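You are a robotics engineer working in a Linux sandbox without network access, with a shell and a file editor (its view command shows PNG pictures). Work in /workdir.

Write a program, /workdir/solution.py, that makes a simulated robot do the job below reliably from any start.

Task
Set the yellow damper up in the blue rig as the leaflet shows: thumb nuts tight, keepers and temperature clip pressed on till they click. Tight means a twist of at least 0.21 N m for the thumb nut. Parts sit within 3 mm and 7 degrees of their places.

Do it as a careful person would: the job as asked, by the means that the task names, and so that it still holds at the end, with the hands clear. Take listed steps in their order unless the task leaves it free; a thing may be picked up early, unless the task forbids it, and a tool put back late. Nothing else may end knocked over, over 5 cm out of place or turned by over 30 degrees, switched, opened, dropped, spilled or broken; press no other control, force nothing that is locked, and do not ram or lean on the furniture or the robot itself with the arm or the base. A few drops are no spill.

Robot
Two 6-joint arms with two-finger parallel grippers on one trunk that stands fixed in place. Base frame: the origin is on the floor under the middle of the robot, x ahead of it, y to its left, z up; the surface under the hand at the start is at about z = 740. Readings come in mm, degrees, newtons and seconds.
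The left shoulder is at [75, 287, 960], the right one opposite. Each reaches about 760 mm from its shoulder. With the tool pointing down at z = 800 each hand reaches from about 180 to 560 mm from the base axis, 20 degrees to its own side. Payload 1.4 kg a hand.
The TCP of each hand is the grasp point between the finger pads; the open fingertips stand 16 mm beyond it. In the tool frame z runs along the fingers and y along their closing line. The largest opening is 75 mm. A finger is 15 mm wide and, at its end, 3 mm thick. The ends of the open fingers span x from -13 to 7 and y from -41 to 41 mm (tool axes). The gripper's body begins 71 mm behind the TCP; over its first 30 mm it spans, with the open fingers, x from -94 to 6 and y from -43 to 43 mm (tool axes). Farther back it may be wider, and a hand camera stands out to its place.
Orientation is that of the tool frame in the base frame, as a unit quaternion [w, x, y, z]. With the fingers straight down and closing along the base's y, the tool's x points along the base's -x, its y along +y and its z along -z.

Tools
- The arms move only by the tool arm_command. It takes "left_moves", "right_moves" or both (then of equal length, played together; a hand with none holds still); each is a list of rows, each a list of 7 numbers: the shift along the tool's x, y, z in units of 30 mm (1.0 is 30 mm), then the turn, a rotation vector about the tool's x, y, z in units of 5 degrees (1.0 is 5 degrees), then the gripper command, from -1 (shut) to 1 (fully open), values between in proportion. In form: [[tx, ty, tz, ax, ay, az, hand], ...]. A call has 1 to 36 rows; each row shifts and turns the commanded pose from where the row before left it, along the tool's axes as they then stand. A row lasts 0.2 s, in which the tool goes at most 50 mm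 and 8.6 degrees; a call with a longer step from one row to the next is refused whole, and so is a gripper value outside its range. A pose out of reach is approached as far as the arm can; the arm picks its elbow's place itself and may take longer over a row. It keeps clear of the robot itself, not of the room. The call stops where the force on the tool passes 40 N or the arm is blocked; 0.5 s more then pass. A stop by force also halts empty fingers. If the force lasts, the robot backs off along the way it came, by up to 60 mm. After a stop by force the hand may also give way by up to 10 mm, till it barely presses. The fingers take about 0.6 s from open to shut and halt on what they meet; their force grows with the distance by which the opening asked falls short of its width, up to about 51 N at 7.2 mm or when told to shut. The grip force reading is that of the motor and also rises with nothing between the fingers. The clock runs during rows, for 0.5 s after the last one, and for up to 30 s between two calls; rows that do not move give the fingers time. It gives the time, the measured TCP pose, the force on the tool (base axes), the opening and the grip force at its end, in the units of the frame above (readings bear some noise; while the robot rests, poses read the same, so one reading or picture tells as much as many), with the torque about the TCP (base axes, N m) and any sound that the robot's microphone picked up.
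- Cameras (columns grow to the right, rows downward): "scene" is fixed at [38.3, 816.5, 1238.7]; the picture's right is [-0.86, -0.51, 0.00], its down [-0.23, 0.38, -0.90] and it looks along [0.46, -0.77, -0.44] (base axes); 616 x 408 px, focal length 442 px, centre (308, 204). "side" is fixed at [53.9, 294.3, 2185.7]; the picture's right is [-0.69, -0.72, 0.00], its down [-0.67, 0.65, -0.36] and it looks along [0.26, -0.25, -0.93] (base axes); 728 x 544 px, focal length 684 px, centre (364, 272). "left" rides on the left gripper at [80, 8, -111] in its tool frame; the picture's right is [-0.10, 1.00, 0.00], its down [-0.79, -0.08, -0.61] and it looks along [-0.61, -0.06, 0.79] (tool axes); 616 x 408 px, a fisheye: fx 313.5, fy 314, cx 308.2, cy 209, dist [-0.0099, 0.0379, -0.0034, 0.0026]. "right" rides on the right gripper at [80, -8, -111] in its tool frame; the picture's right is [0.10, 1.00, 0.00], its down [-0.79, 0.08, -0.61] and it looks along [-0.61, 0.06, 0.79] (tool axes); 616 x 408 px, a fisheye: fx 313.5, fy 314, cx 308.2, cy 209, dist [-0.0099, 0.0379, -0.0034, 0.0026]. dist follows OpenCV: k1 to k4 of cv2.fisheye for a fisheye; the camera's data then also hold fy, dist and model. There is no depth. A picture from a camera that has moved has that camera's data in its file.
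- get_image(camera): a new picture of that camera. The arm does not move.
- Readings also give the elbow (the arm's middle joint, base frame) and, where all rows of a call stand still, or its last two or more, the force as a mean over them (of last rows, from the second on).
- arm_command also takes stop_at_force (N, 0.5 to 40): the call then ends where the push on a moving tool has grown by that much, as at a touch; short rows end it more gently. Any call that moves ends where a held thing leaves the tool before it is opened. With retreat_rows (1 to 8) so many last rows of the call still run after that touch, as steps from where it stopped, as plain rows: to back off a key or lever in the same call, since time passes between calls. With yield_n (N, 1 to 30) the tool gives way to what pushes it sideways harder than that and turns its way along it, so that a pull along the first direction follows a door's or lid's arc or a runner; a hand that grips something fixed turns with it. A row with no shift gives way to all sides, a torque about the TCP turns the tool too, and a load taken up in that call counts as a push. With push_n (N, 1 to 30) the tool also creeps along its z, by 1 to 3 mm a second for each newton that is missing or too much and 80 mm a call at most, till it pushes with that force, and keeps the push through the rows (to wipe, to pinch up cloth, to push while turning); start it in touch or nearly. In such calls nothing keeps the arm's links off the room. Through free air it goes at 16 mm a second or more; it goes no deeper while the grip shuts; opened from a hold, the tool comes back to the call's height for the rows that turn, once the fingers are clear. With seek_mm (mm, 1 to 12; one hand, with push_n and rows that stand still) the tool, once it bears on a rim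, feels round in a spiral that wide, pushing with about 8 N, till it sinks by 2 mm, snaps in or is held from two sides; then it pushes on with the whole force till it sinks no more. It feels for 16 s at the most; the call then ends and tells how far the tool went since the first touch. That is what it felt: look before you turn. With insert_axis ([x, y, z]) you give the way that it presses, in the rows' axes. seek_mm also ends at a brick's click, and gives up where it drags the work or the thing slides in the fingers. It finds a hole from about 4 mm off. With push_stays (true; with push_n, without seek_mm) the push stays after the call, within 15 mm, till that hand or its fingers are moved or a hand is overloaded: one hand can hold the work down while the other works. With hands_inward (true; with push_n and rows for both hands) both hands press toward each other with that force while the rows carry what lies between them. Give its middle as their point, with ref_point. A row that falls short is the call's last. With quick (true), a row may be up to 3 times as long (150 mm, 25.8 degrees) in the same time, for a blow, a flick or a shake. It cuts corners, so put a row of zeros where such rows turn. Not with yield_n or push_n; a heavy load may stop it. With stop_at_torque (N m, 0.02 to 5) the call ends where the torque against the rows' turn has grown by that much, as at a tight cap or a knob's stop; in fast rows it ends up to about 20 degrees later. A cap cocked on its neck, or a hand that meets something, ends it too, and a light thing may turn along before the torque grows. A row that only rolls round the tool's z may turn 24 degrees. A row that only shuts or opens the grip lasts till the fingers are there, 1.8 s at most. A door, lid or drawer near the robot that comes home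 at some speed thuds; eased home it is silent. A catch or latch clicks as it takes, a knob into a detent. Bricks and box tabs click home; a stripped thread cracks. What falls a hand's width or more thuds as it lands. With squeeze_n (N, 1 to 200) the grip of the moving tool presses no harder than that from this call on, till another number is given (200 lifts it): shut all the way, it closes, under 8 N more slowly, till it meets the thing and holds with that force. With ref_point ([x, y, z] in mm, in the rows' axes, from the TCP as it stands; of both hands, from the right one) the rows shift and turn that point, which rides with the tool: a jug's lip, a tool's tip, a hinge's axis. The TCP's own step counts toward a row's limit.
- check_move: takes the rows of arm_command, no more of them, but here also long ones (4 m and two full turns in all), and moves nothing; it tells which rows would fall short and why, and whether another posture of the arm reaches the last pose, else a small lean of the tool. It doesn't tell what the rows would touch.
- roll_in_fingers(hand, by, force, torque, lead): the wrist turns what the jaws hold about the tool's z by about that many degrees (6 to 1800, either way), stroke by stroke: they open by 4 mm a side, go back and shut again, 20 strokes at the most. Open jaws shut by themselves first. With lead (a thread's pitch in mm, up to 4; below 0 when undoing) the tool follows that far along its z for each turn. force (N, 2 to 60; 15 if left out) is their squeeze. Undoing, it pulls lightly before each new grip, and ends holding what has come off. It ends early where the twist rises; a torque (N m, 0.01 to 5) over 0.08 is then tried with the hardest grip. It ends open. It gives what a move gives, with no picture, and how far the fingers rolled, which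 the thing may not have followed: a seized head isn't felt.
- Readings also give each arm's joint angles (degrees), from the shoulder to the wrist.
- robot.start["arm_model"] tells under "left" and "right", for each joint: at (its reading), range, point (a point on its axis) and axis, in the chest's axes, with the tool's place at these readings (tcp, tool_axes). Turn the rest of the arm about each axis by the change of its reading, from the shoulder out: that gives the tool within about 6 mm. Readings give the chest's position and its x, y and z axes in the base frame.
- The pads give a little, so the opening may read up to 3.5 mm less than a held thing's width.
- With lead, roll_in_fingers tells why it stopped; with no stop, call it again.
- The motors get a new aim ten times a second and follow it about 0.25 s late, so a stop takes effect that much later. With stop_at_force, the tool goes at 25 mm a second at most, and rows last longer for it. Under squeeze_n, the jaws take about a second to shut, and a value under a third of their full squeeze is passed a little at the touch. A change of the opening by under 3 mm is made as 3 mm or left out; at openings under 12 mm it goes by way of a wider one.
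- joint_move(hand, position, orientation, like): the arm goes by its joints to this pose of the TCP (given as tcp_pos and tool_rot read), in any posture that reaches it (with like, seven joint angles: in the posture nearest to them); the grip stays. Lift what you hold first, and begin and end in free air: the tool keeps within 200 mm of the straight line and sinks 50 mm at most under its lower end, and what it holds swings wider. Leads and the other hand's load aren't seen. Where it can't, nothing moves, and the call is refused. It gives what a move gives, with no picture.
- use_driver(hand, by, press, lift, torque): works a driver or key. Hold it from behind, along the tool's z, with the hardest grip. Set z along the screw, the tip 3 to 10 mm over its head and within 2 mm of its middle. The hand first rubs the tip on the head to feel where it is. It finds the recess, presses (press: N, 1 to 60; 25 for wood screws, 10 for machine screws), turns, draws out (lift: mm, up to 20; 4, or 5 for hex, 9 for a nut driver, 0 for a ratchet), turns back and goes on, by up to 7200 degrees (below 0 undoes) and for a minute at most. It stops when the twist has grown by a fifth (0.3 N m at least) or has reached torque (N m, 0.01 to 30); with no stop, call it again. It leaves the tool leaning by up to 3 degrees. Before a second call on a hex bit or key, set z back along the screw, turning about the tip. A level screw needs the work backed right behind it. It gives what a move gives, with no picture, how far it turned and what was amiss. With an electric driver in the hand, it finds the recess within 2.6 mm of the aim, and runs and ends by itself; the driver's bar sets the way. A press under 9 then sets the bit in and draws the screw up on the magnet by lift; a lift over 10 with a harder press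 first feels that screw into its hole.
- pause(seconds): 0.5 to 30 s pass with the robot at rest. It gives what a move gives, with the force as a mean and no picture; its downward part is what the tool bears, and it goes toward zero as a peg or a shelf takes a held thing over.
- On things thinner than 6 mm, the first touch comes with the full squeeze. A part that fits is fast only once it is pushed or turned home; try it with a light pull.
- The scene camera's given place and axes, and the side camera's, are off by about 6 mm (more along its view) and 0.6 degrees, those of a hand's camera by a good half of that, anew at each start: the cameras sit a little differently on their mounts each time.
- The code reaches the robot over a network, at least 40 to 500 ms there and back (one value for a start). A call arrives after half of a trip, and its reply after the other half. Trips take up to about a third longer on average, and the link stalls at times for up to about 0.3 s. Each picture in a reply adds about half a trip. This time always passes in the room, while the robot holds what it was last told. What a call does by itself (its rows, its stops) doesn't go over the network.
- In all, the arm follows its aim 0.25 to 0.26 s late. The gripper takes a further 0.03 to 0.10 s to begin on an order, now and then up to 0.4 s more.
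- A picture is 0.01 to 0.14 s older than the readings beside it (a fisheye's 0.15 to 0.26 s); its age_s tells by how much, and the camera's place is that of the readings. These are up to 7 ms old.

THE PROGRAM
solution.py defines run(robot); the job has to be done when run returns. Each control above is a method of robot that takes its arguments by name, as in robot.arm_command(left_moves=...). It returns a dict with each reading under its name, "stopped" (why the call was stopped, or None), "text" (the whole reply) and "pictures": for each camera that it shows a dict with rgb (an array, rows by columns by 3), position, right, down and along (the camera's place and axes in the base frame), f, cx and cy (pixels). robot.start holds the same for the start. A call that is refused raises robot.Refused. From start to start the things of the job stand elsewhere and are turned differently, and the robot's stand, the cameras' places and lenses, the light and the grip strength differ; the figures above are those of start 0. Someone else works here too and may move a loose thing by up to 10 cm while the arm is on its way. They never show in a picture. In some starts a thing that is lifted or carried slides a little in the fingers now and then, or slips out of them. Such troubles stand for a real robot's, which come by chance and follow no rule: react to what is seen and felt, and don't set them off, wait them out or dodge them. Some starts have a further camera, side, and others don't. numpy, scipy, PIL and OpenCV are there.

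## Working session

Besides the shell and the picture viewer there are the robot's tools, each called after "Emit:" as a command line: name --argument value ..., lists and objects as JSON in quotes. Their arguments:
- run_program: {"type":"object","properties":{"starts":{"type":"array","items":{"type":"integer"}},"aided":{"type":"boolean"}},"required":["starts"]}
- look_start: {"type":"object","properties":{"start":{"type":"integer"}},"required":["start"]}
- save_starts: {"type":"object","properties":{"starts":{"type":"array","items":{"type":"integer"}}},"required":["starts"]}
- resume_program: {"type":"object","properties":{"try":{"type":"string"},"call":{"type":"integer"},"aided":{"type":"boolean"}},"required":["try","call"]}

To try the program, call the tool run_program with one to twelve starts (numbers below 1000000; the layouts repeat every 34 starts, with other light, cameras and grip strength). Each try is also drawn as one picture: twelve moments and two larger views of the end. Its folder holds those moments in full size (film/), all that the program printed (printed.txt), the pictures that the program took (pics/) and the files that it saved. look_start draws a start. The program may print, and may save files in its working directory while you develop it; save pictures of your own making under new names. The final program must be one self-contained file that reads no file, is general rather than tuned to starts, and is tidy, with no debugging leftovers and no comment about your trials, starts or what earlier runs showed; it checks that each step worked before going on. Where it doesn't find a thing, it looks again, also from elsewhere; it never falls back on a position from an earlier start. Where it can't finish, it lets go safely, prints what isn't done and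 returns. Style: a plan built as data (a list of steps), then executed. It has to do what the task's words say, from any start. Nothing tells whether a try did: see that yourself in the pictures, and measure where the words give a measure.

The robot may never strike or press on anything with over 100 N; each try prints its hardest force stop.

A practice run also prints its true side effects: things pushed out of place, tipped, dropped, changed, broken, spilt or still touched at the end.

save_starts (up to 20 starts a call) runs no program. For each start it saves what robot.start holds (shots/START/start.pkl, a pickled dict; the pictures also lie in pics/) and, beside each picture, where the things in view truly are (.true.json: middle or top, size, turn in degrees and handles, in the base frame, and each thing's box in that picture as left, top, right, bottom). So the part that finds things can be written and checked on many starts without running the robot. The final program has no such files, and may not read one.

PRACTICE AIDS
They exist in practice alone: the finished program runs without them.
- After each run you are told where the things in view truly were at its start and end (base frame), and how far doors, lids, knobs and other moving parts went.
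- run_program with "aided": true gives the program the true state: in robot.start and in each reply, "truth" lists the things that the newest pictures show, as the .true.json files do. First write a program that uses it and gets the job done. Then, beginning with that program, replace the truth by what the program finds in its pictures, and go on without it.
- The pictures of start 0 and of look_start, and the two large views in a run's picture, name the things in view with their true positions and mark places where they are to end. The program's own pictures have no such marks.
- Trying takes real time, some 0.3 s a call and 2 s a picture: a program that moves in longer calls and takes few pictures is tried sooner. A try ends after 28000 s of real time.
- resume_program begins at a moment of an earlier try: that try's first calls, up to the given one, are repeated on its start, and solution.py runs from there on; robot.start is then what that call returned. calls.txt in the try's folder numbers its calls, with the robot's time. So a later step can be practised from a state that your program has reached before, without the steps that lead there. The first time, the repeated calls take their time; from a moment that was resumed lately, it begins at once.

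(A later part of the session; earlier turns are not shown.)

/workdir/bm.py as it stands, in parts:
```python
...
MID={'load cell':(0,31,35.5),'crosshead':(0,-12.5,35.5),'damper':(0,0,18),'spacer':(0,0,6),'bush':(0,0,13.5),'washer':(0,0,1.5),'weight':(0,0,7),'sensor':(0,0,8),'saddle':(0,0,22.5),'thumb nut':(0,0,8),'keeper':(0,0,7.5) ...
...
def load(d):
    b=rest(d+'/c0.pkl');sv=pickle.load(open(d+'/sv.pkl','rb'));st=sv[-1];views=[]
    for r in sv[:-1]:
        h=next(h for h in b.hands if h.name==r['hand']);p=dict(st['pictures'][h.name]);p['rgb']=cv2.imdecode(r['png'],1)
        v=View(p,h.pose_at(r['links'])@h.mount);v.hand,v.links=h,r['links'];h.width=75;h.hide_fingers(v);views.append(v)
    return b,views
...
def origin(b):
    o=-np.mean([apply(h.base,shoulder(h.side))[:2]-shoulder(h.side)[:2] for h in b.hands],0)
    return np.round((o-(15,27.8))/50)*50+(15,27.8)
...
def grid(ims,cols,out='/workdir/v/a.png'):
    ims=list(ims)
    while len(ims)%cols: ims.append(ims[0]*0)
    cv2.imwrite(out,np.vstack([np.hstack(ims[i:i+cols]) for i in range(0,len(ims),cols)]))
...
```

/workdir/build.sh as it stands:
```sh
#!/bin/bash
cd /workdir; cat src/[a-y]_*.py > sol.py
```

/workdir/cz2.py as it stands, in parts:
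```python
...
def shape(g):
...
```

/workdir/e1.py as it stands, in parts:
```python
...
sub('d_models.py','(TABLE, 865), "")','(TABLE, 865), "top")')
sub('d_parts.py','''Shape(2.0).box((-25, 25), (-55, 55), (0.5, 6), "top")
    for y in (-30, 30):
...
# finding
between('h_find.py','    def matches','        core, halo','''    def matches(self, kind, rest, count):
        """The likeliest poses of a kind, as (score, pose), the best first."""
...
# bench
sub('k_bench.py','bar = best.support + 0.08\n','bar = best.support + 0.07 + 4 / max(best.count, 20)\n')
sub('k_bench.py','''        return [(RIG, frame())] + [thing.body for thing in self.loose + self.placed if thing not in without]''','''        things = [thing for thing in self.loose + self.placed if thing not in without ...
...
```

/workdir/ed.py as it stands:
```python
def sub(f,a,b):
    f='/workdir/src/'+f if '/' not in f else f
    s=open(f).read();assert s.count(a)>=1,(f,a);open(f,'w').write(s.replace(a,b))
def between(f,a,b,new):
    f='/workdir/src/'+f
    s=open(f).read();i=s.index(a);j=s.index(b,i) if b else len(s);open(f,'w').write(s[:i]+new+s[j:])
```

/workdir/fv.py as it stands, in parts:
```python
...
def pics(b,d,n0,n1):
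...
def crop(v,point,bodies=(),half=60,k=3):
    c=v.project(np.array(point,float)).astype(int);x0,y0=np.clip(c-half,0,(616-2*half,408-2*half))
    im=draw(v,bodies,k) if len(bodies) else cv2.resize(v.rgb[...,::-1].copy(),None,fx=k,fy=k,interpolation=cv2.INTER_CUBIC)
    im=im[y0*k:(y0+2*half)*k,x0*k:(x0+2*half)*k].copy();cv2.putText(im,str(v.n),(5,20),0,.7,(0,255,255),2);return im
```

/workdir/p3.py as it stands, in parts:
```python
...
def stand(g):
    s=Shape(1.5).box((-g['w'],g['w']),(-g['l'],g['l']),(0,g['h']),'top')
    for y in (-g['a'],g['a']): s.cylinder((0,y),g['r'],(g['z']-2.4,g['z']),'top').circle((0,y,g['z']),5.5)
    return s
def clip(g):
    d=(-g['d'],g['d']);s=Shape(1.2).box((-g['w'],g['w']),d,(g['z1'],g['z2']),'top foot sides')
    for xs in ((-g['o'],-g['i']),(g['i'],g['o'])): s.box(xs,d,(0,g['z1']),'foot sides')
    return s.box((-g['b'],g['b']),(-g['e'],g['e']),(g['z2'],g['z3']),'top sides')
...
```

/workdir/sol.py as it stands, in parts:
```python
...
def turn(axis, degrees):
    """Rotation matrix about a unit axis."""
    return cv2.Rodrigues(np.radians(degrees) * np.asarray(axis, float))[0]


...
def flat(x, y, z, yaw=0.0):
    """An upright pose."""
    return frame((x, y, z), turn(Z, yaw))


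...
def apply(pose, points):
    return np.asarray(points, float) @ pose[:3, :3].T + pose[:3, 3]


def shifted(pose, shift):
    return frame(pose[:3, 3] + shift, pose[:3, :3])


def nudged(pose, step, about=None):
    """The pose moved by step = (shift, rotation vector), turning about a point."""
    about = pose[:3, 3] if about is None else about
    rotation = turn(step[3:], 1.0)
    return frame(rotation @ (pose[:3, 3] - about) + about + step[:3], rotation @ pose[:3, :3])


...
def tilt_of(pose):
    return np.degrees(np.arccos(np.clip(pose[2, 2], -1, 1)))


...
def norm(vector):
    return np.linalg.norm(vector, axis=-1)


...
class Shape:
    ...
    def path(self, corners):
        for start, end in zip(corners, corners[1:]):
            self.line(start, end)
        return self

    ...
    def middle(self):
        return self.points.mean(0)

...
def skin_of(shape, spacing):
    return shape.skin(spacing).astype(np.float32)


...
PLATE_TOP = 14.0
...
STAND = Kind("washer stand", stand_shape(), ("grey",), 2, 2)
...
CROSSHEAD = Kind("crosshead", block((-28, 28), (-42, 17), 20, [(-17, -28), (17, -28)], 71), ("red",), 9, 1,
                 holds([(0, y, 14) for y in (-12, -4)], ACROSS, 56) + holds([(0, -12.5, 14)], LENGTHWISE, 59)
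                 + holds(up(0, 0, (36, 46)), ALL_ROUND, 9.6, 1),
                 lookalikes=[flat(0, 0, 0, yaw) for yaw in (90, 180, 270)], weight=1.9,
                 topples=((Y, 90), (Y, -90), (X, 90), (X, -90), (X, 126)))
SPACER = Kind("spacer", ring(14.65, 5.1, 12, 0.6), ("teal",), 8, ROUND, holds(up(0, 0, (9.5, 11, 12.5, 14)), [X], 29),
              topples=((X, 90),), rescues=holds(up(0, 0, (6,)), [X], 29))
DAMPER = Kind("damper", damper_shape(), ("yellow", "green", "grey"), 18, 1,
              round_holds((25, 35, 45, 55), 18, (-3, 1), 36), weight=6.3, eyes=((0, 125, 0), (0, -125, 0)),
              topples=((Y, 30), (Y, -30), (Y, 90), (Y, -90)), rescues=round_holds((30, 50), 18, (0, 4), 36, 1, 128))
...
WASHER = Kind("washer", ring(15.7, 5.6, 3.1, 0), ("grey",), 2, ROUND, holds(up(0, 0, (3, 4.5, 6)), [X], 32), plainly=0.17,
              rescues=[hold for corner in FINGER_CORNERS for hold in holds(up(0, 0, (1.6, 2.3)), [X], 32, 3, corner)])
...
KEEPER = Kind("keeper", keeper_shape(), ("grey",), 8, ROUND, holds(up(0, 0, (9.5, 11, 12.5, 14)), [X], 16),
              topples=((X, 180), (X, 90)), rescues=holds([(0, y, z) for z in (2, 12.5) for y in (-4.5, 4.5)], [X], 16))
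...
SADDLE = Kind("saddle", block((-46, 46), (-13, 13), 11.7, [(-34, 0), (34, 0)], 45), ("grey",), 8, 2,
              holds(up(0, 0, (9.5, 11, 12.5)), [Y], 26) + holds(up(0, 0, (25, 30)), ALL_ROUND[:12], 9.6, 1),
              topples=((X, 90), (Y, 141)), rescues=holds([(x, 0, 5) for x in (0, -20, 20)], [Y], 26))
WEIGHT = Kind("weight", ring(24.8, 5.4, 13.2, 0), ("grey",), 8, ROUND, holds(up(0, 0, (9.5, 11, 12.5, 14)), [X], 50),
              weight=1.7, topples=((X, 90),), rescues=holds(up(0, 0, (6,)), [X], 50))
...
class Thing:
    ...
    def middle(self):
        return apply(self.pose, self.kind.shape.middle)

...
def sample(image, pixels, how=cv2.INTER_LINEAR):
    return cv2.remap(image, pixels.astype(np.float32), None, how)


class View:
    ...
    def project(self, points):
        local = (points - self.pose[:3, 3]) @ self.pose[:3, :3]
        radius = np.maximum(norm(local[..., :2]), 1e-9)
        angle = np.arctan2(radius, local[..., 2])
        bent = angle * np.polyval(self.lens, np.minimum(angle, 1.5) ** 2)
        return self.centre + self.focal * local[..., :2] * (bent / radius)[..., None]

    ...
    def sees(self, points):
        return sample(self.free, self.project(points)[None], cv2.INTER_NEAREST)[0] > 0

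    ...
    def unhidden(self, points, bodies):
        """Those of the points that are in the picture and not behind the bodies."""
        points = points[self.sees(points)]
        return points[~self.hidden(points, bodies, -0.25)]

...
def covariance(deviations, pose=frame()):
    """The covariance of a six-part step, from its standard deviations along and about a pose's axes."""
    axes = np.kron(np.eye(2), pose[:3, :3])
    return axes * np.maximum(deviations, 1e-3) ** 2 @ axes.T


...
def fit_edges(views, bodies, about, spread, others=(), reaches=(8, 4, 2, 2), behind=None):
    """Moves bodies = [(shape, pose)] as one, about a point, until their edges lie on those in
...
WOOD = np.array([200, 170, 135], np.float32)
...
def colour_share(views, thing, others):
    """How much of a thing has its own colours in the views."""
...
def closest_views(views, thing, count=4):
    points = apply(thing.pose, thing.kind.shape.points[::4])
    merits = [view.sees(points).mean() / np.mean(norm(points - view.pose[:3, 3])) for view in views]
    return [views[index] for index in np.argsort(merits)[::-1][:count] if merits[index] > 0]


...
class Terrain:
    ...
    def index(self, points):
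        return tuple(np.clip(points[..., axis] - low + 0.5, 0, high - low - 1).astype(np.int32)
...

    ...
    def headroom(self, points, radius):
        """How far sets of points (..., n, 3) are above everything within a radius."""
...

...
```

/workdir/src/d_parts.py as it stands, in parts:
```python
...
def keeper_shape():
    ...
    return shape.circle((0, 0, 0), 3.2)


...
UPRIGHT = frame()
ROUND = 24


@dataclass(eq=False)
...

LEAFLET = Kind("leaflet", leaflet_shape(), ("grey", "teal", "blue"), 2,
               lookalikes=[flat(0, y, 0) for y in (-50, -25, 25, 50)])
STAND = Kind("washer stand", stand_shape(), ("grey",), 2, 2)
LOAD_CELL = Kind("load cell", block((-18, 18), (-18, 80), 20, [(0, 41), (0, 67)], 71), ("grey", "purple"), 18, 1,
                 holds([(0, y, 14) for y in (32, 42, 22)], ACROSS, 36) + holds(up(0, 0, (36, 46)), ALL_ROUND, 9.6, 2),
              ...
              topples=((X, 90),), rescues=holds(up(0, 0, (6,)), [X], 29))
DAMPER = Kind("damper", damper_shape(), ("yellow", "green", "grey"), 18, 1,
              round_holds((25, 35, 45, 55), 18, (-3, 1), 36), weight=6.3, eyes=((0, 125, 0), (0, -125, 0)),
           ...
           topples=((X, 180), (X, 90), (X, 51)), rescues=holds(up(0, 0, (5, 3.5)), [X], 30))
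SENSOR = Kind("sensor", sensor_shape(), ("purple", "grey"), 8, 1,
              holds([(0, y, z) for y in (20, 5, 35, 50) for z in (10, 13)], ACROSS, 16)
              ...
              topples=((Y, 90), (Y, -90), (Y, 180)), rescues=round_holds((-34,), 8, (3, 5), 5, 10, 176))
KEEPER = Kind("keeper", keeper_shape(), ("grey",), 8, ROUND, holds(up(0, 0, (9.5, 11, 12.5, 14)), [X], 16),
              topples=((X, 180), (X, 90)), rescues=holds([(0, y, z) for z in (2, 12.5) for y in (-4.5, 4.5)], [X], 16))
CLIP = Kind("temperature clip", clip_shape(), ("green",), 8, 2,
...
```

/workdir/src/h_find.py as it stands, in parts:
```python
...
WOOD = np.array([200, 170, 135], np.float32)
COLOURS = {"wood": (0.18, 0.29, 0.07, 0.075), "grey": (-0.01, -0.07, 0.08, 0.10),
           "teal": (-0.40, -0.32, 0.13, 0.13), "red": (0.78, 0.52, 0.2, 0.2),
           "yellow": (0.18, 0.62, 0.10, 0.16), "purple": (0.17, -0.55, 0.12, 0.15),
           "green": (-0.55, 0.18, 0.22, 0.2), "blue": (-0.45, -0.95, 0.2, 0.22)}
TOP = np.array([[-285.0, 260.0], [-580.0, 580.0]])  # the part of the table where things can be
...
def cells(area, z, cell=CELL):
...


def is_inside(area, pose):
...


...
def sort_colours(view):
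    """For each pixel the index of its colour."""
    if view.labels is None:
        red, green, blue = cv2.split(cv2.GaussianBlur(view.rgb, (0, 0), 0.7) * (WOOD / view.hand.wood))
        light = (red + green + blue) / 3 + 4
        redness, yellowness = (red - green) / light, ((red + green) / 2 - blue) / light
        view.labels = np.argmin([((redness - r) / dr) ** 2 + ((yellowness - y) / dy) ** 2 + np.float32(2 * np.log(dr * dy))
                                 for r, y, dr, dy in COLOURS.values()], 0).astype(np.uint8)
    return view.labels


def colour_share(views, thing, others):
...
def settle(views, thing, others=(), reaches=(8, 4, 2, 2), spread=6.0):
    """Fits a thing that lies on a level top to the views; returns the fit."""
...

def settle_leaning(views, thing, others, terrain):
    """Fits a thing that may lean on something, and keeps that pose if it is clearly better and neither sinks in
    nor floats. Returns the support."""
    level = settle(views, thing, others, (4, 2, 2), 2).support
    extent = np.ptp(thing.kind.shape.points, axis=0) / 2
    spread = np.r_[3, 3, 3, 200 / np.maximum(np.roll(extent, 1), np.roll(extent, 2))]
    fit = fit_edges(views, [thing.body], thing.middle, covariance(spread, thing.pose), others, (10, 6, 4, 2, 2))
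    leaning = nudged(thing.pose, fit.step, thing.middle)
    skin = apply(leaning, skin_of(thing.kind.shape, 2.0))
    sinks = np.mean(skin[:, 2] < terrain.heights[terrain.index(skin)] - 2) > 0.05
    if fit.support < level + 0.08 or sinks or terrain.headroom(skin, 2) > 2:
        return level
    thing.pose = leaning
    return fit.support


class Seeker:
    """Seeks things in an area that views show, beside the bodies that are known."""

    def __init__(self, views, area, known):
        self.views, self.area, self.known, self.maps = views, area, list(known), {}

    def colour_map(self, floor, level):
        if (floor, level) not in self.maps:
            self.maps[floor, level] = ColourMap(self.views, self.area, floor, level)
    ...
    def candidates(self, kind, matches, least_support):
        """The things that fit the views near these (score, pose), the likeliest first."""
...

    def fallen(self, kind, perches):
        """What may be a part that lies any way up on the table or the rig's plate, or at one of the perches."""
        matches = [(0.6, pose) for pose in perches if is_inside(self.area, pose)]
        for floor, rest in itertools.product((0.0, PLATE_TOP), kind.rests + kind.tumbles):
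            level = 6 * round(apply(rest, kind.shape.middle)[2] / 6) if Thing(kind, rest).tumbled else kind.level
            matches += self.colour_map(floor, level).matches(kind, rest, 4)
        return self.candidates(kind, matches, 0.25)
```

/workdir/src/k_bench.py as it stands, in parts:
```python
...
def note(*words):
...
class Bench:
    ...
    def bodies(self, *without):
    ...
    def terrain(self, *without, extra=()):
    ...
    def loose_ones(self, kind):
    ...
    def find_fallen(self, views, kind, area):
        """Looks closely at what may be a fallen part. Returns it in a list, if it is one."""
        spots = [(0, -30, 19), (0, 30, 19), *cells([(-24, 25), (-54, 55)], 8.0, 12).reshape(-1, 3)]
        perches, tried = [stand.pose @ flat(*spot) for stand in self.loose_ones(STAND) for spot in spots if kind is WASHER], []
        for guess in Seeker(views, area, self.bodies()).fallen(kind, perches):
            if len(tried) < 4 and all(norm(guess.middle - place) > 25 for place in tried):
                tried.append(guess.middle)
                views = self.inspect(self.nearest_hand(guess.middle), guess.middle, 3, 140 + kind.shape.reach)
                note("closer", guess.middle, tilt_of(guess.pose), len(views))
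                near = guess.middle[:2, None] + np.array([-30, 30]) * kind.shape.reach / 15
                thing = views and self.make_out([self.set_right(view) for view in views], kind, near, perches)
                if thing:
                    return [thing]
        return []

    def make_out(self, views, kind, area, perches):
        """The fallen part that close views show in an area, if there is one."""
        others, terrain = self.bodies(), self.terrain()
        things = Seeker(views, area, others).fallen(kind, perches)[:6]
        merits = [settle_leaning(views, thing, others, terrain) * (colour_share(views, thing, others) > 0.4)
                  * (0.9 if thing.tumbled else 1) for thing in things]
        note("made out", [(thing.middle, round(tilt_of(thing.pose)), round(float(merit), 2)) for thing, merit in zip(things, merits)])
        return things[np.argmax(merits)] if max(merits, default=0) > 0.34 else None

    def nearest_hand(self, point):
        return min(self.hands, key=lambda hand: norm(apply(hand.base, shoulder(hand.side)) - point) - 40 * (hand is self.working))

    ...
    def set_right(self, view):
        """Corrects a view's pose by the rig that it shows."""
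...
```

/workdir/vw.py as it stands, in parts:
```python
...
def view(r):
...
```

```bash
cd /workdir && cat > /tmp/p.py <<'E'
import sys;sys.path.insert(0,'/workdir')
from ed import *
between('h_find.py','def settle_leaning','class Seeker','''def leanings(thing, terrain):
    """A thing tilted in many ways, and each time set down on what is under it."""
    for tilt, way in itertools.product((15, 30, 45), range(0, 360, 45)):
        pose = nudged(thing.pose, np.r_[np.zeros(3), tilt * turn(Z, way) @ X], thing.middle)
        yield Thing(thing.kind, shifted(pose, -terrain.headroom(apply(pose, skin_of(thing.kind.shape, 2.0)), 0) * Z))


def settle_freely(views, thing, others, reaches):
    """Fits a thing to the views, however it is turned; returns the support."""
    extent = np.ptp(thing.kind.shape.points, axis=0) / 2
    spread = np.r_[3, 3, 3, 200 / np.maximum(np.roll(extent, 1), np.roll(extent, 2))]
    fit = fit_edges(views, [thing.body], thing.middle, covariance(spread, thing.pose), others, reaches)
    thing.pose = nudged(thing.pose, fit.step, thing.middle)
    return fit.support


def can_lie_so(thing, terrain):
    """Whether a thing neither sinks in nor floats, and is no farther over than it can fall."""
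    skin = apply(thing.pose, skin_of(thing.kind.shape, 2.0))
    sinks = np.mean(skin[:, 2] < terrain.heights[terrain.index(skin)] - 2) > 0.05
    return not sinks and terrain.headroom(skin, 2) < 2 and tilt_of(thing.pose) < max([80, *map(tilt_of, thing.kind.tumbles)]) + 15


def settle_leaning(views, thing, others, terrain):
    """Fits a thing that may lean on something, and keeps that pose if it is clearly better. Returns the support."""
    best = settle(views, thing, others, (4, 2, 2), 2).support
    bar, tries = best + 0.08, [Thing(thing.kind, thing.pose), *leanings(thing, terrain)]
    supports = [settle_freely(views, one, others, (12, 6)) for one in tries]
    for one in [tries[0], *(tries[index] for index in np.argsort(supports)[-4:])]:
        support = settle_freely(views, one, others, (6, 4, 2, 2))
        if support > bar and can_lie_so(one, terrain):
            thing.pose, best, bar = one.pose, support, support
    return best


''')
between('h_find.py','    def fallen(self','','''    def fallen(self, kind, perches, least_support):
        """What may be a part that lies any way up on the table or the rig's plate, or at one of the perches."""
        matches = [(0.6, pose) for pose in perches if is_inside(self.area, pose)]
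        for floor, rest in itertools.product((0.0, PLATE_TOP), kind.rests + kind.tumbles):
            level = 6 * round(apply(rest, kind.shape.middle)[2] / 6) if Thing(kind, rest).tumbled else kind.level
            matches += self.colour_map(floor, level).matches(kind, rest, 4)
        return self.candidates(kind, matches, least_support)


''')
sub('k_bench.py','.fallen(kind, perches):','.fallen(kind, perches, 0.18):')
sub('k_bench.py','.fallen(kind, perches)[:6]','.fallen(kind, perches, 0.05)[:6]')
E
python /tmp/p.py; ./build.sh
cat > t_f3.py <<'E'
from fv import *
def pr(*a):
    if a[0] in('made out',) or a[0]=='candidate' and len(sys.argv)>2: print('  ',*a)
sol.note=pr
CASES=(('047_start107',1,CROSSHEAD,128,160,(371,-306,782)),('047_start111',3,SPACER,209,242,(411,-223,754)),('047_start111',3,SPACER,242,330,(411,-223,754)),('047_start108',7,WASHER,500,616,(635,317,749)),
('045_start39',7,WASHER,438,470,(436,313,749)),('045_start45',8,WASHER,616,650,(558,216,741)),('045_start62',15,SADDLE,976,1100,(621,64,760)),('045_start43',4,DAMPER,237,274,(356,-28,758)))
for i,(d,c,kind,n0,n1,P) in enumerate(CASES):
    if len(sys.argv)>1 and str(i) not in sys.argv[1]: continue
    b=rest('runs/%s/c%d.pkl'%(d,c));o=np.r_[origin(b),740];V=pics(b,d,n0,n1);P=np.array(P)-o
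    t=max(b.loose_ones(kind),key=lambda t:t.pose[1,3]);b.loose.remove(t)
    spots = [(0, -30, 19), (0, 30, 19), *cells([(-24, 25), (-54, 55)], 8.0, 12).reshape(-1, 3)]
    perches=[stand.pose @ flat(*spot) for stand in b.loose_ones(STAND) for spot in spots if kind is WASHER]
    area=np.clip(P[:2,None]+(-130,170),TOP[:,:1],TOP[:,1:]);t0=time.process_time()
    g=Seeker(V,area,b.bodies()).fallen(kind,perches,0.18)
    print(d,P,len(V),[(x.middle.round(),round(tilt_of(x.pose))) for x in g[:6]],'%.0fs'%(time.process_time()-t0));t0=time.process_time()
    V=[v for v in V if v.sees(P[None])[0]];V.sort(key=lambda v:norm(v.pose[:3,3]-P));V=[b.set_right(v) for v in V[:3]]
    x=b.make_out(V,kind,P[:2,None]+np.array([-30,30])*kind.shape.reach/15,perches)
    print('  ->',x and (apply(x.pose,MID[kind.name]),tilt_of(x.pose)),'%.0fs'%(time.process_time()-t0))
    cv2.imwrite('v/f3_%d.png'%i,np.hstack([crop(v,P,[x.body] if x else [],60,2) for v in V]))
E
python t_f3.py
```

```text
047_start107 [-144.  -283.8   42. ] 7 [(array([-138., -282.,   13.]), 0), (array([-138., -282.,   13.]), 0), (array([-138., -282.,   13.]), 0), (array([-138., -282.,   13.]), 0), (array([-136., -283.,   27.]), 126)] 6s
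   made out [(array([-137.28, -282.51,   20.36]), 18, 0.51), (array([-137.28, -282.51,   20.36]), 18, 0.51), (array([-137.28, -282.51,   20.36]), 18, 0.51), (array([-137.28, -282.5 ,   20.36]), 18, 0.51), (array([-137.44, -282.42,   29.46]), 127, 0.24), (array([-134.78, -283.86,   27.19]), 126, 0.1)]
  -> (array([-143.99, -283.43,   41.63]), np.float64(17.50821537905206)) 12s
047_start111 [ -54.  -250.8   14. ] 7 [(array([  37., -114.,   29.]), 90), (array([  39., -113.,   29.]), 90), (array([ -54., -251.,    7.]), 0), (array([ -53., -252.,   15.]), 90), (array([  44., -229.,   21.]), 0)] 1s
   made out [(array([ -53.54, -251.86,   15.24]), 44, 0.53), (array([ -53.54, -251.86,   15.24]), 44, 0.53), (array([ -53.57, -250.22,   14.65]), 90, 0.17), (array([ -53.54, -251.86,   15.24]), 44, 0.54), (array([ -54.71, -251.66,   16.94]), 101, 0.23)]
  -> (array([ -53.55, -251.14,   14.48]), np.float64(43.7271198278747)) 5s
047_start111 [ -54.  -250.8   14. ] 21 [(array([ -52., -253.,    7.]), 0), (array([ -52., -247.,   15.]), 90), (array([ -52., -248.,   15.]), 90), (array([ -58., -254.,   15.]), 90), (array([ -54., -252.,   15.]), 90)] 2s
   made out [(array([ -53.56, -251.78,   15.22]), 36, 0.28), (array([ -53.34, -246.39,   14.65]), 90, 0.17), (array([ -53.51, -252.02,   15.45]), 44, 0.53), (array([ -53.51, -252.02,   15.44]), 44, 0.53), (array([ -54.42, -251.25,   14.65]), 90, 0.17), (array([ -55.3 , -232.59,   28.65]), 90, 0.0)]
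  -> (array([ -53.51, -251.29,   14.69]), np.float64(44.267599606264746)) 6s
047_start108 [ 70.  189.2   9. ] 28 [(array([ 38., 169.,  16.]), 0), (array([ 38., 184.,  16.]), 0), (array([-34., 205.,  16.]), 0), (array([ 37., 203.,  16.]), 0)] 4s
   made out [(array([ 72.38, 155.82,   2.04]), 0, 0.0)]
  -> None 1s
045_start39 [-79.  335.2   9. ] 7 [(array([-79., 336.,  10.]), 0), (array([-79., 336.,  10.]), 0), (array([-79., 336.,  10.]), 0)] 5s
   made out [(array([-79.54, 335.81,  10.04]), 0, 0.5), (array([-79.54, 335.81,  10.04]), 0, 0.5), (array([-79.55, 335.81,  10.04]), 0, 0.5), (array([-85.75, 305.49,  10.04]), 0, 0.14), (array([-85.75, 305.49,  10.04]), 0, 0.14), (array([-82.7 , 304.9 ,  10.04]), 0, 0.12)]
  -> (array([-79.54, 335.81,   9.5 ]), np.float64(2.9575586669421963e-06)) 7s
045_start45 [ 93.  188.2   1. ] 7 [(array([ 94., 189.,   2.]), 0), (array([-34., 202.,  16.]), 0)] 1s
   made out [(array([ 92.69, 188.71,   2.04]), 0, 0.6)]
  -> (array([ 92.69, 188.71,   1.5 ]), np.float64(8.537736462515939e-07)) 1s
045_start62 [106.  -13.8  20. ] 28 [(array([106.,  -4.,  32.]), 141)] 3s
   made out [(array([105.36,  -4.62,  31.46]), 142, 0.53), (array([ 15.08, -43.51,  27.  ]), 90, 0.0), (array([105.25,  -2.17,  34.67]), 38, 0.46), (array([105.14,  11.59,  31.86]), 141, 0.12), (array([106.98, -12.05,  31.86]), 141, 0.13), (array([ 169.96, -107.15,   23.68]), 132, 0.19)]
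  -> (array([105.7 , -13.56,  20.  ]), np.float64(142.0324097090836)) 9s
045_start43 [-109.   -55.8   18. ] 7 [(array([-109.,  -39.,   19.]), 30), (array([-109.,  -39.,   19.]), 30), (array([-108.,  -39.,   20.]), 0), (array([-107.,  -39.,   19.]), 30), (array([-108.,  -40.,   20.]), 0), (array([-110.,  -39.,   18.]), 90)] 8s
   made out [(array([-109.62,  -38.76,   19.48]), 30, 0.49), (array([-109.6 ,  -38.75,   19.14]), 30, 0.49), (array([-109.6 ,  -38.75,   19.13]), 30, 0.49), (array([-109.61,  -38.76,   19.13]), 30, 0.49), (array([-109.6 ,  -38.75,   19.14]), 30, 0.49), (array([-107.61,  -38.96,   19.92]), 44, 0.38)]
  -> (array([-108.27,  -56.34,   17.61]), np.float64(29.90906411575274)) 21s
```

```bash
cd /workdir && python t_f3.py 3 v; python - <<'E'
import cv2,numpy as np
cv2.imwrite('v/a.png',cv2.resize(cv2.imread('v/f3_3.png'),None,fx=1.5,fy=1.5))
E
```

```text
   candidate washer [ 37.83 169.14  16.04] 0.0 -6.214930401521795e-18 0.5473364591598511 0.45179329122306605
   candidate washer [ 37.88 184.01  16.04] 0.0 4.307452659317777e-12 0.40618398785591125 0.25668215557155033
   candidate washer [ 37.41 203.45  16.04] 0.0 -4.346422061989162e-13 0.37958061695098877 0.20875001304703975
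   candidate washer [-34.28 205.09  16.04] 0.0 -5.631480138329151e-13 0.3505738377571106 0.22217760188805596
047_start108 [ 70.  189.2   9. ] 28 [(array([ 38., 169.,  16.]), 0), (array([ 38., 184.,  16.]), 0), (array([-34., 205.,  16.]), 0), (array([ 37., 203.,  16.]), 0)] 4s
   candidate washer [ 72.4  155.82   2.04] 0.0 -8.368731188711635e-12 0.3640250563621521 0.2963798929302741
   made out [(array([ 72.38, 155.82,   2.04]), 0, 0.0)]
  -> None 1s
```

View /workdir/v/a.png

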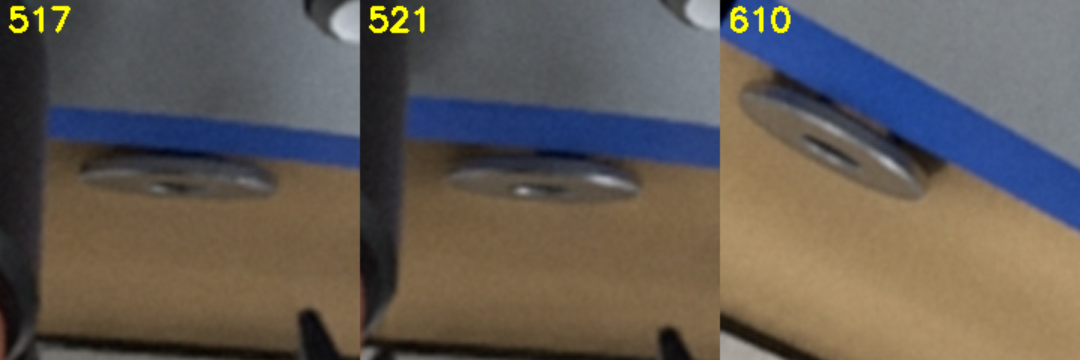

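```bash
cd /workdir && sed -i "s/('047_start108',7,WASHER,500,616/('047_start108',7,WASHER,500,527/" t_f3.py && python t_f3.py 3 v; cat > /tmp/q.py <<'E'
import sys;sys.path.insert(0,'/workdir')
from fv import *
b=rest('runs/047_start108/c7.pkl');V=pics(b,'047_start108',500,527);P=np.array((70,189.2,9))
grid([crop(v,P,[],50,3) for v in V],4)
E
python /tmp/q.py
```

```text
   candidate washer [ 13.59 300.27  10.04] 3.4150945850063763e-06 12.055286724889523 0.6 0.2576894701018484
   candidate washer [ 13.78 300.35  10.04] 3.306651113363206e-06 12.055286724890136 0.6 0.2736512541118803
   candidate washer [ 13.74 300.23  10.04] 3.306651113363206e-06 12.055286724889076 0.6 0.2673885175273023
   candidate washer [ 37.81 168.46  16.04] 0.0 -1.366318339718271e-17 0.5758440494537354 0.3908534274393692
   candidate washer [ 37.87 183.75  16.04] 0.0 4.3128499287886695e-12 0.4376310408115387 0.28554379908514743
   candidate washer [ 37.62 205.83  16.04] 0.0 1.1690149003962848e-12 0.40654444694519043 0.18924519508697607
   candidate washer [ 37.28 235.57  16.04] 0.0 9.927423631898187e-12 0.37652409076690674 0.18516976079034872
047_start108 [ 70.  189.2   9. ] 7 [(array([ 38., 168.,  16.]), 0), (array([ 14., 300.,  10.]), 0), (array([ 14., 300.,  10.]), 0), (array([ 14., 300.,  10.]), 0), (array([ 38., 184.,  16.]), 0), (array([ 38., 206.,  16.]), 0)] 4s
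   made out []
  -> None 0s
```

View /workdir/v/a.png

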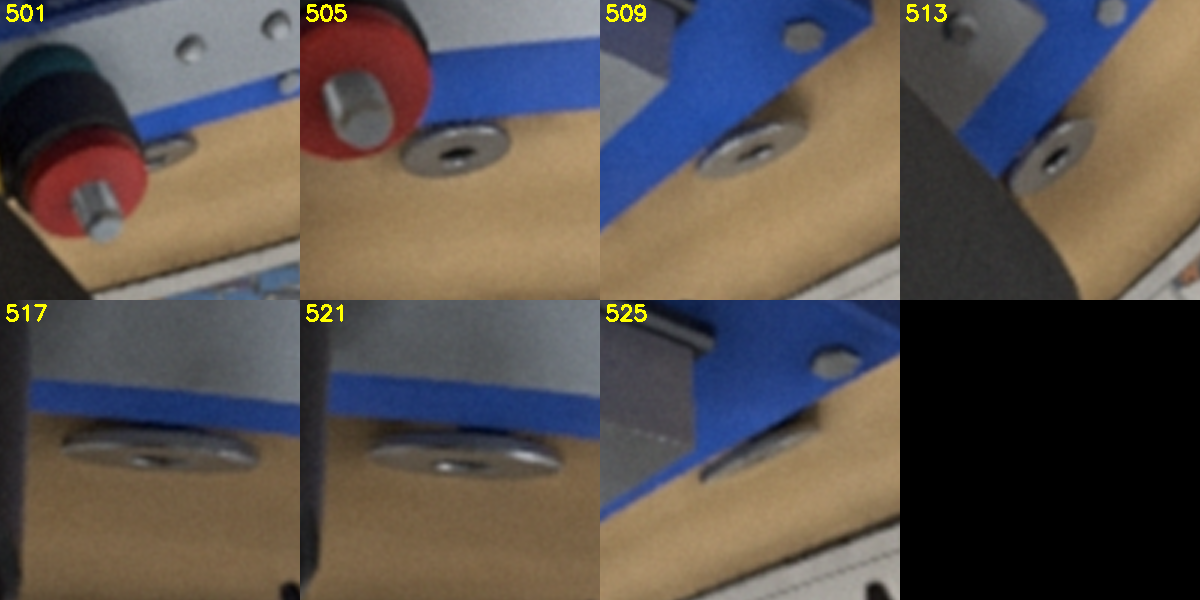

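```bash
cd /workdir && cat > /tmp/p.py <<'E'
import sys;sys.path.insert(0,'/workdir')
from ed import *
between('k_bench.py','                near = guess.middle[:2, None]','    def nearest_hand','''                thing = views and self.make_out([self.set_right(view) for view in views], guess, perches)
                if thing:
                    return [thing]
        return []

    def make_out(self, views, guess, perches):
        """The fallen part that close views show at or near a guess, if there is one."""
        others, terrain = self.bodies(), self.terrain()
        area = guess.middle[:2, None] + np.array([-2, 2]) * guess.kind.shape.reach
        things = [*Seeker(views, area, others).fallen(guess.kind, perches, 0.05)[:5], guess]
        merits = [settle_leaning(views, thing, others, terrain) * (colour_share(views, thing, others) > 0.4)
                  * (0.9 if thing.tumbled else 1) for thing in things]
        note("made out", [(thing.middle, round(tilt_of(thing.pose)), round(float(merit), 2)) for thing, merit in zip(things, merits)])
        return Thing(guess.kind, things[np.argmax(merits)].pose, True) if max(merits) > 0.34 else None

''')
s=open('t_f3.py').read()
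s=s.replace("x=b.make_out(V,kind,P[:2,None]+np.array([-30,30])*kind.shape.reach/15,perches)","x=b.make_out(V,min(g,key=lambda t:norm(t.middle-P)) if i!=3 else Thing(kind,flat(67.6,193.6,0)),perches)")
open('t_f3.py','w').write(s)
E
python /tmp/p.py; ./build.sh; python t_f3.py 3 v | tail -3;  python t_f3.py 01 | cut -c1-200
```

```text
047_start108 [ 70.  189.2   9. ] 7 [(array([ 38., 168.,  16.]), 0), (array([ 14., 300.,  10.]), 0), (array([ 14., 300.,  10.]), 0), (array([ 14., 300.,  10.]), 0), (array([ 38., 184.,  16.]), 0), (array([ 38., 206.,  16.]), 0)] 4s
   made out [(array([ 65.4 , 195.01,   7.8 ]), 41, 0.43)]
  -> (array([ 65.06, 194.95,   7.39]), np.float64(40.599895715708875)) 1s
047_start107 [-144.  -283.8   42. ] 7 [(array([-138., -282.,   13.]), 0), (array([-138., -282.,   13.]), 0), (array([-138., -282.,   13.]), 0), (array([-138., -282.,   13.]), 0), (array([-136., -283.,
   made out [(array([-137.28, -282.51,   20.37]), 18, 0.51), (array([-137.28, -282.5 ,   20.36]), 18, 0.51), (array([-137.28, -282.51,   20.36]), 18, 0.51), (array([-137.28, -282.51,   20.35]), 18, 0.
  -> (array([-143.99, -283.43,   41.63]), np.float64(17.50635128494505)) 13s
047_start111 [ -54.  -250.8   14. ] 7 [(array([  37., -114.,   29.]), 90), (array([  39., -113.,   29.]), 90), (array([ -54., -251.,    7.]), 0), (array([ -53., -252.,   15.]), 90), (array([  44., -22
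   made out [(array([ -53.54, -251.86,   15.24]), 44, 0.53), (array([ -53.56, -250.2 ,   14.65]), 90, 0.17), (array([ -53.54, -251.86,   15.24]), 44, 0.54), (array([ -53.54, -251.86,   15.24]), 44, 0.
  -> (array([ -53.55, -251.13,   14.47]), np.float64(43.77571134764061)) 6s
```

```bash
cd /workdir && cat > t_blk.py <<'E'
from bm import *
def lights(v,pts):
    im=cv2.GaussianBlur(v.rgb,(0,0),0.7)*(WOOD/v.hand.wood);l=im.mean(-1)/WOOD.mean()
    return sample(l.astype(np.float32),v.project(pts)[None])[0]
for d in sorted(glob.glob('runs/047_*'))+sorted(glob.glob('runs/046_*')):
    b,V=load(d);row=[]
    for kind in (KEEPER,WASHER,WEIGHT,SADDLE):
        L=[]
        for t in b.loose_ones(kind):
            for v in closest_views(V,t,3):
                p=v.unhidden(apply(t.pose,skin_of(kind.shape,2.0)),b.bodies(t))
                if len(p): L.extend(lights(v,p))
        row.append(np.percentile(L,(25,50,75)).round(2))
    L=[]
    P=cells([(-40,-27),(157,217)],14.3).reshape(-1,3)
    for v in V:
        p=v.unhidden(P,b.bodies())
        if len(p) and norm(v.pose[:3,3]-P[0])<420: L.extend(lights(v,p))
    print(d[5:],*row,np.percentile(L,(25,50,75)).round(2))
E
python t_blk.py
```

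```text
047_start100 [0.3  0.38 0.51] [1.1  1.18 1.29] [0.39 0.52 0.73] [0.83 1.13 1.34] [1.08 1.23 1.34]
047_start101 [0.31 0.43 0.49] [0.86 1.11 1.28] [0.32 0.44 0.66] [0.79 1.15 1.47] [1.22 1.35 1.44]
047_start102 [0.32 0.42 0.53] [1.1  1.24 1.44] [0.42 0.5  0.55] [0.78 1.11 1.41] [1.12 1.23 1.35]
047_start103 [0.3  0.37 0.48] [1.02 1.17 1.32] [0.47 0.53 0.61] [0.83 1.15 1.41] [1.14 1.27 1.39]
047_start104 [0.29 0.41 0.57] [1.19 1.29 1.4 ] [0.34 0.43 0.5 ] [0.76 1.11 1.42] [1.18 1.28 1.43]
047_start105 [0.29 0.42 0.53] [0.93 1.03 1.22] [0.42 0.58 0.74] [0.86 1.2  1.52] [1.12 1.29 1.46]
047_start106 [0.33 0.49 0.59] [0.97 1.05 1.15] [0.36 0.48 0.65] [0.88 1.2  1.48] [1.15 1.3  1.4 ]
047_start107 [0.27 0.44 0.57] [1.04 1.38 1.58] [0.3  0.4  0.47] [1.09 1.38 1.59] [1.15 1.26 1.36]
047_start108 [0.28 0.4  0.5 ] [0.66 0.86 0.97] [0.41 0.55 0.72] [0.74 1.11 1.41] [1.19 1.29 1.43]
047_start109 [0.26 0.35 0.47] [1.   1.13 1.22] [0.38 0.5  0.72] [0.81 1.18 1.4 ] [1.19 1.29 1.42]
047_start110 [0.27 0.4  0.49] [1.02 1.2  1.39] [0.5  0.63 0.82] [0.88 1.2  1.49] [1.21 1.31 1.43]
047_start111 [0.31 0.41 0.51] [0.88 1.08 1.32] [0.45 0.56 0.67] [1.04 1.39 1.53] [1.23 1.37 1.44]
046_start68 [0.3  0.43 0.56] [1.03 1.29 1.56] [0.42 0.48 0.56] [0.8  1.12 1.4 ] [1.13 1.27 1.39]
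046_start74 [0.31 0.45 0.6 ] [0.8  0.89 1.07] [0.39 0.57 0.74] [0.74 1.   1.31] [1.14 1.25 1.35]
046_start75 [0.29 0.37 0.51] [1.15 1.24 1.31] [0.46 0.63 0.81] [0.78 1.11 1.38] [1.25 1.35 1.43]
046_start77 [0.29 0.38 0.5 ] [0.89 1.13 1.42] [0.45 0.55 0.64] [0.94 1.28 1.46] [1.18 1.3  1.42]
046_start81 [0.27 0.36 0.55] [0.9  1.09 1.32] [0.35 0.5  0.67] [0.81 1.06 1.32] [1.16 1.25 1.33]
046_start82 [0.27 0.39 0.49] [1.14 1.27 1.42] [0.34 0.44 0.52] [0.83 1.1  1.46] [1.14 1.24 1.35]
046_start85 [0.28 0.44 0.52] [0.91 0.97 1.06] [0.36 0.45 0.55] [0.82 1.12 1.43] [1.18 1.32 1.42]
046_start91 [0.28 0.34 0.49] [1.1  1.27 1.4 ] [0.55 0.61 0.68] [0.83 1.1  1.36] [1.18 1.26 1.35]
046_start94 [0.28 0.38 0.51] [1.04 1.17 1.27] [0.38 0.55 0.77] [0.96 1.29 1.53] [1.21 1.31 1.4 ]
046_start95 [0.35 0.48 0.57] [0.96 1.08 1.28] [0.37 0.51 0.7 ] [0.99 1.25 1.47] [1.2  1.35 1.49]
046_start98 [0.31 0.41 0.52] [0.77 1.01 1.27] [0.45 0.61 0.69] [0.86 1.22 1.41] [1.19 1.32 1.44]
046_start99 [0.27 0.37 0.49] [0.77 0.89 1.15] [0.4  0.56 0.69] [0.88 1.2  1.42] [1.23 1.33 1.42]
```

```bash
cd /workdir && cat > /tmp/p.py <<'E'
import sys;sys.path.insert(0,'/workdir')
from ed import *
sub('h_find.py','''"grey": (-0.01, -0.07, 0.08, 0.10),
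''','''"grey": (-0.01, -0.07, 0.08, 0.10), "black": (-0.01, -0.07, 0.08, 0.10),
''')
sub('h_find.py','''                                 for r, y, dr, dy in COLOURS.values()], 0).astype(np.uint8)
''','''                                 for r, y, dr, dy in COLOURS.values()], 0).astype(np.uint8)
        grey, black = (list(COLOURS).index(colour) for colour in GREYS)
        view.labels[(view.labels == grey) & (light < 0.75 * WOOD.mean())] = black
''')
sub('d_parts.py','''ROUND = 24
''','''ROUND = 24
GREYS = ("grey", "black")
''')
sub('d_parts.py','keeper_shape(), ("grey",)','keeper_shape(), ("black",)')
sub('d_parts.py','("grey",)','GREYS')
sub('d_parts.py','("grey", "teal", "blue")','(*GREYS, "teal", "blue")')
sub('d_parts.py','("grey", "purple")','(*GREYS, "purple")')
sub('d_parts.py','("yellow", "green", "grey")','(*GREYS, "yellow", "green")')
sub('d_parts.py','("purple", "grey")','(*GREYS, "purple")')
sub('d_parts.py','for z in (2, 12.5) for y in (-4.5, 4.5)','for z in (2, 9.5) for y in (-4.5, 4.5)')
E
python /tmp/p.py; ./build.sh; grep -n "grey\|GREYS" src/*.py | cut -c1-170; (python bm.py redo '047_*' > /tmp/a.txt & python bm.py redo '046_*' > /tmp/b.txt; wait); cut -c1-150 /tmp/a.txt /tmp/b.txt
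```

```text
src/d_parts.py:97:GREYS = ("grey", "black")
src/d_parts.py:125:LEAFLET = Kind("leaflet", leaflet_shape(), (*GREYS, "teal", "blue"), 2,
src/d_parts.py:127:STAND = Kind("washer stand", stand_shape(), GREYS, 2, 2)
src/d_parts.py:128:LOAD_CELL = Kind("load cell", block((-18, 18), (-18, 80), 20, [(0, 41), (0, 67)], 71), (*GREYS, "purple"), 18, 1,
src/d_parts.py:138:DAMPER = Kind("damper", damper_shape(), (*GREYS, "yellow", "green"), 18, 1,
src/d_parts.py:143:WASHER = Kind("washer", ring(15.7, 5.6, 3.1, 0), GREYS, 2, ROUND, holds(up(0, 0, (3, 4.5, 6)), [X], 32), plainly=0.17,
src/d_parts.py:147:SENSOR = Kind("sensor", sensor_shape(), (*GREYS, "purple"), 8, 1,
src/d_parts.py:158:SADDLE = Kind("saddle", block((-46, 46), (-13, 13), 11.7, [(-34, 0), (34, 0)], 45), GREYS, 8, 2,
src/d_parts.py:161:WEIGHT = Kind("weight", ring(24.8, 5.4, 13.2, 0), GREYS, 8, ROUND, holds(up(0, 0, (9.5, 11, 12.5, 14)), [X], 50),
src/h_find.py:5:COLOURS = {"wood": (0.18, 0.29, 0.07, 0.075), "grey": (-0.01, -0.07, 0.08, 0.10), "black": (-0.01, -0.07, 0.08, 0.10),
src/h_find.py:38:        grey, black = (list(COLOURS).index(colour) for colour in GREYS)
src/h_find.py:39:        view.labels[(view.labels == grey) & (light < 0.75 * WOOD.mean())] = black
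runs/047_start100 [515.   77.8] missing [] bad [] leaflet [(array([179.,  55.]), -8)]
runs/047_start101 [515.  177.8] missing [] bad [] leaflet [(array([157.,  56.]), -6)]
runs/047_start102 [515.  -22.2] missing [] bad [] leaflet [(array([177.,  58.]), -1)]
runs/047_start103 [415.  177.8] missing [] bad [] leaflet [(array([171.,   6.]), 1)]
runs/047_start104 [565.   77.8] missing [] bad [] leaflet [(array([186.,  24.]), -3)]
runs/047_start105 [465.  177.8] missing [] bad [] leaflet [(array([185.,  23.]), 5)]
runs/047_start106 [465.   77.8] missing [] bad [] leaflet [(array([193.,  84.]), 3)]
runs/047_start107 [515.  -22.2] missing [] bad [] leaflet [(array([189., -79.]), -2)]
runs/047_start108 [565.  127.8] missing [] bad [] leaflet [(array([145., 134.]), -2)]
runs/047_start109 [465.   77.8] missing [] bad [] leaflet [(array([151.,  20.]), 3)]
runs/047_start110 [515.  127.8] missing [] bad [] leaflet [(array([144.,  84.]), 1)]
runs/047_start111 [465.   27.8] missing [] bad [] leaflet [(array([141.,  20.]), 7)]
runs/046_start68 [515.  -22.2] missing [] bad [] leaflet [(array([177.,  57.]), -1)]
runs/046_start74 [565.  127.8] missing [] bad [] leaflet [(array([145., 136.]), -2)]
runs/046_start75 [465.   77.8] missing [] bad [] leaflet [(array([151.,  20.]), 3)]
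runs/046_start77 [465.   27.8] missing [] bad [] leaflet [(array([141.,  20.]), 7)]
runs/046_start81 [515.   27.8] missing [] bad [] leaflet [(array([201., -47.]), 0)]
runs/046_start82 [515.   27.8] missing [] bad [] leaflet [(array([209.,  27.]), 0)]
runs/046_start85 [465.   77.8] missing [] bad [] leaflet [(array([155., -65.]), 0)]
runs/046_start91 [465.  127.8] missing [] bad [] leaflet [(array([187., -53.]), 1)]
runs/046_start94 [465.  127.8] missing [] bad [] leaflet [(array([199.,   9.]), 2)]
runs/046_start95 [465.   77.8] missing [] bad [] leaflet [(array([192.,  19.]), 0)]
runs/046_start98 [465.  127.8] missing [] bad [] leaflet [(array([160.,  16.]), 9)]
runs/046_start99 [465.  127.8] missing [] bad [] leaflet [(array([191., -69.]), 0)]
```

```bash
cd /workdir && cat > t_hops.py <<'E'
import glob,re,sys,collections,numpy as np
R=[]
for f in sum([sorted(glob.glob('runs/%s_*/log.txt'%a)) for a in sys.argv[1:]],[]):
    cur=None
    for l in open(f):
        m=re.match(r'\[(\d+) \d+\] == (.*) (left|right) (\S+) \S+ (True|False) \S+ pitch (\S+)',l)
        if m:
            cur=dict(f=f[5:-8],n=m[1],label=m[2].split(' on')[0].split(' in')[0].replace('first ','').replace('second ',''),pitch=float(m[6]),dips=0,fail='');
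            if m[5]=='True': R.append(cur)
        elif cur and '] dipped' in l: cur['dips']+=1
        elif cur and 'SETBACK' in l and not cur['fail']: cur['fail']=l.split('SETBACK')[1].strip()
R=[r for r in R if r['dips']]
for lo,hi in ((-90,-15),(-15,0),(0,15),(15,25),(25,35),(35,45),(45,90)):
    S=[r for r in R if lo<=r['pitch']<hi];print(lo,hi,len(S),np.bincount([min(r['dips'],6) for r in S],minlength=7)[1:],collections.Counter(r['fail'] for r in S if r['fail']))
for k in sorted({r['label'] for r in R}):
    S=[r for r in R if r['label']==k];print(k,len(S),np.bincount([min(r['dips'],6) for r in S],minlength=7)[1:])
for r in R:
    if r['dips']>3: print(r)
E
python t_hops.py 044 045 046 047
```

```text
-90 -15 6 [4 0 0 0 0 2] Counter()
-15 0 20 [19  1  0  0  0  0] Counter({"it didn't click": 1, "it doesn't sit in its place": 1})
0 15 82 [72  3  7  0  0  0] Counter({'it slipped out of the fingers': 1, 'forced drop': 1})
15 25 122 [103  15   2   0   0   2] Counter({"it wouldn't go on": 2, 'it has slid too far in the fingers': 1, "it doesn't get tight": 1, 'it slipped out of the fingers': 1, 'no hand could take it': 1})
25 35 86 [77  6  1  2  0  0] Counter({'it slipped out of the fingers': 1, 'it is nowhere to be seen': 1})
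35 45 62 [43 13  0  3  1  2] Counter({"it wouldn't go on": 1})
45 90 23 [16  1  0  1  0  5] Counter({"it wouldn't go on": 2, "it doesn't sit in its place": 1, 'no hand could take it': 1})
bush 43 [34  7  0  0  0  2]
crosshead 23 [18  2  2  1  0  0]
damper 22 [21  1  0  0  0  0]
keeper 45 [34 10  0  0  0  1]
load cell 24 [22  2  0  0  0  0]
saddle 22 [16  3  0  1  0  2]
sensor 22 [14  4  1  1  1  1]
spacer 45 [42  3  0  0  0  0]
temperature clip 22 [22  0  0  0  0  0]
thumb nut tight 47 [41  3  0  1  0  2]
washer 42 [32  2  7  1  0  0]
weight 44 [38  2  0  1  0  3]
{'f': '046_start68', 'n': '963', 'label': 'saddle', 'pitch': 50.0, 'dips': 6, 'fail': ''}
{'f': '046_start81', 'n': '1097', 'label': 'thumb nut tight', 'pitch': 20.0, 'dips': 13, 'fail': "it wouldn't go on"}
{'f': '046_start95', 'n': '1175', 'label': 'weight', 'pitch': 30.0, 'dips': 4, 'fail': ''}
{'f': '046_start98', 'n': '628', 'label': 'thumb nut tight', 'pitch': 40.0, 'dips': 4, 'fail': ''}
{'f': '046_start99', 'n': '763', 'label': 'sensor', 'pitch': 35.0, 'dips': 4, 'fail': ''}
{'f': '047_start100', 'n': '126', 'label': 'crosshead', 'pitch': 35.0, 'dips': 4, 'fail': ''}
{'f': '047_start100', 'n': '555', 'label': 'washer', 'pitch': 30.0, 'dips': 4, 'fail': ''}
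{'f': '047_start100', 'n': '843', 'label': 'thumb nut tight', 'pitch': 35.0, 'dips': 13, 'fail': "it wouldn't go on"}
{'f': '047_start100', 'n': '1932', 'label': 'weight', 'pitch': 50.0, 'dips': 13, 'fail': "it wouldn't go on"}
{'f': '047_start101', 'n': '1330', 'label': 'weight', 'pitch': 50.0, 'dips': 13, 'fail': "it wouldn't go on"}
{'f': '047_start101', 'n': '1535', 'label': 'weight', 'pitch': 55.0, 'dips': 9, 'fail': ''}
{'f': '047_start102', 'n': '897', 'label': 'sensor', 'pitch': 35.0, 'dips': 5, 'fail': ''}
{'f': '047_start102', 'n': '1222', 'label': 'saddle', 'pitch': 55.0, 'dips': 6, 'fail': ''}
{'f': '047_start103', 'n': '490', 'label': 'bush', 'pitch': -23.0, 'dips': 6, 'fail': ''}
{'f': '047_start104', 'n': '1908', 'label': 'keeper', 'pitch': 20.0, 'dips': 13, 'fail': "it wouldn't go on"}
{'f': '047_start104', 'n': '2162', 'label': 'saddle', 'pitch': 45.0, 'dips': 4, 'fail': ''}
{'f': '047_start106', 'n': '1089', 'label': 'sensor', 'pitch': 35.0, 'dips': 9, 'fail': ''}
{'f': '047_start109', 'n': '492', 'label': 'bush', 'pitch': -18.0, 'dips': 6, 'fail': ''}
```

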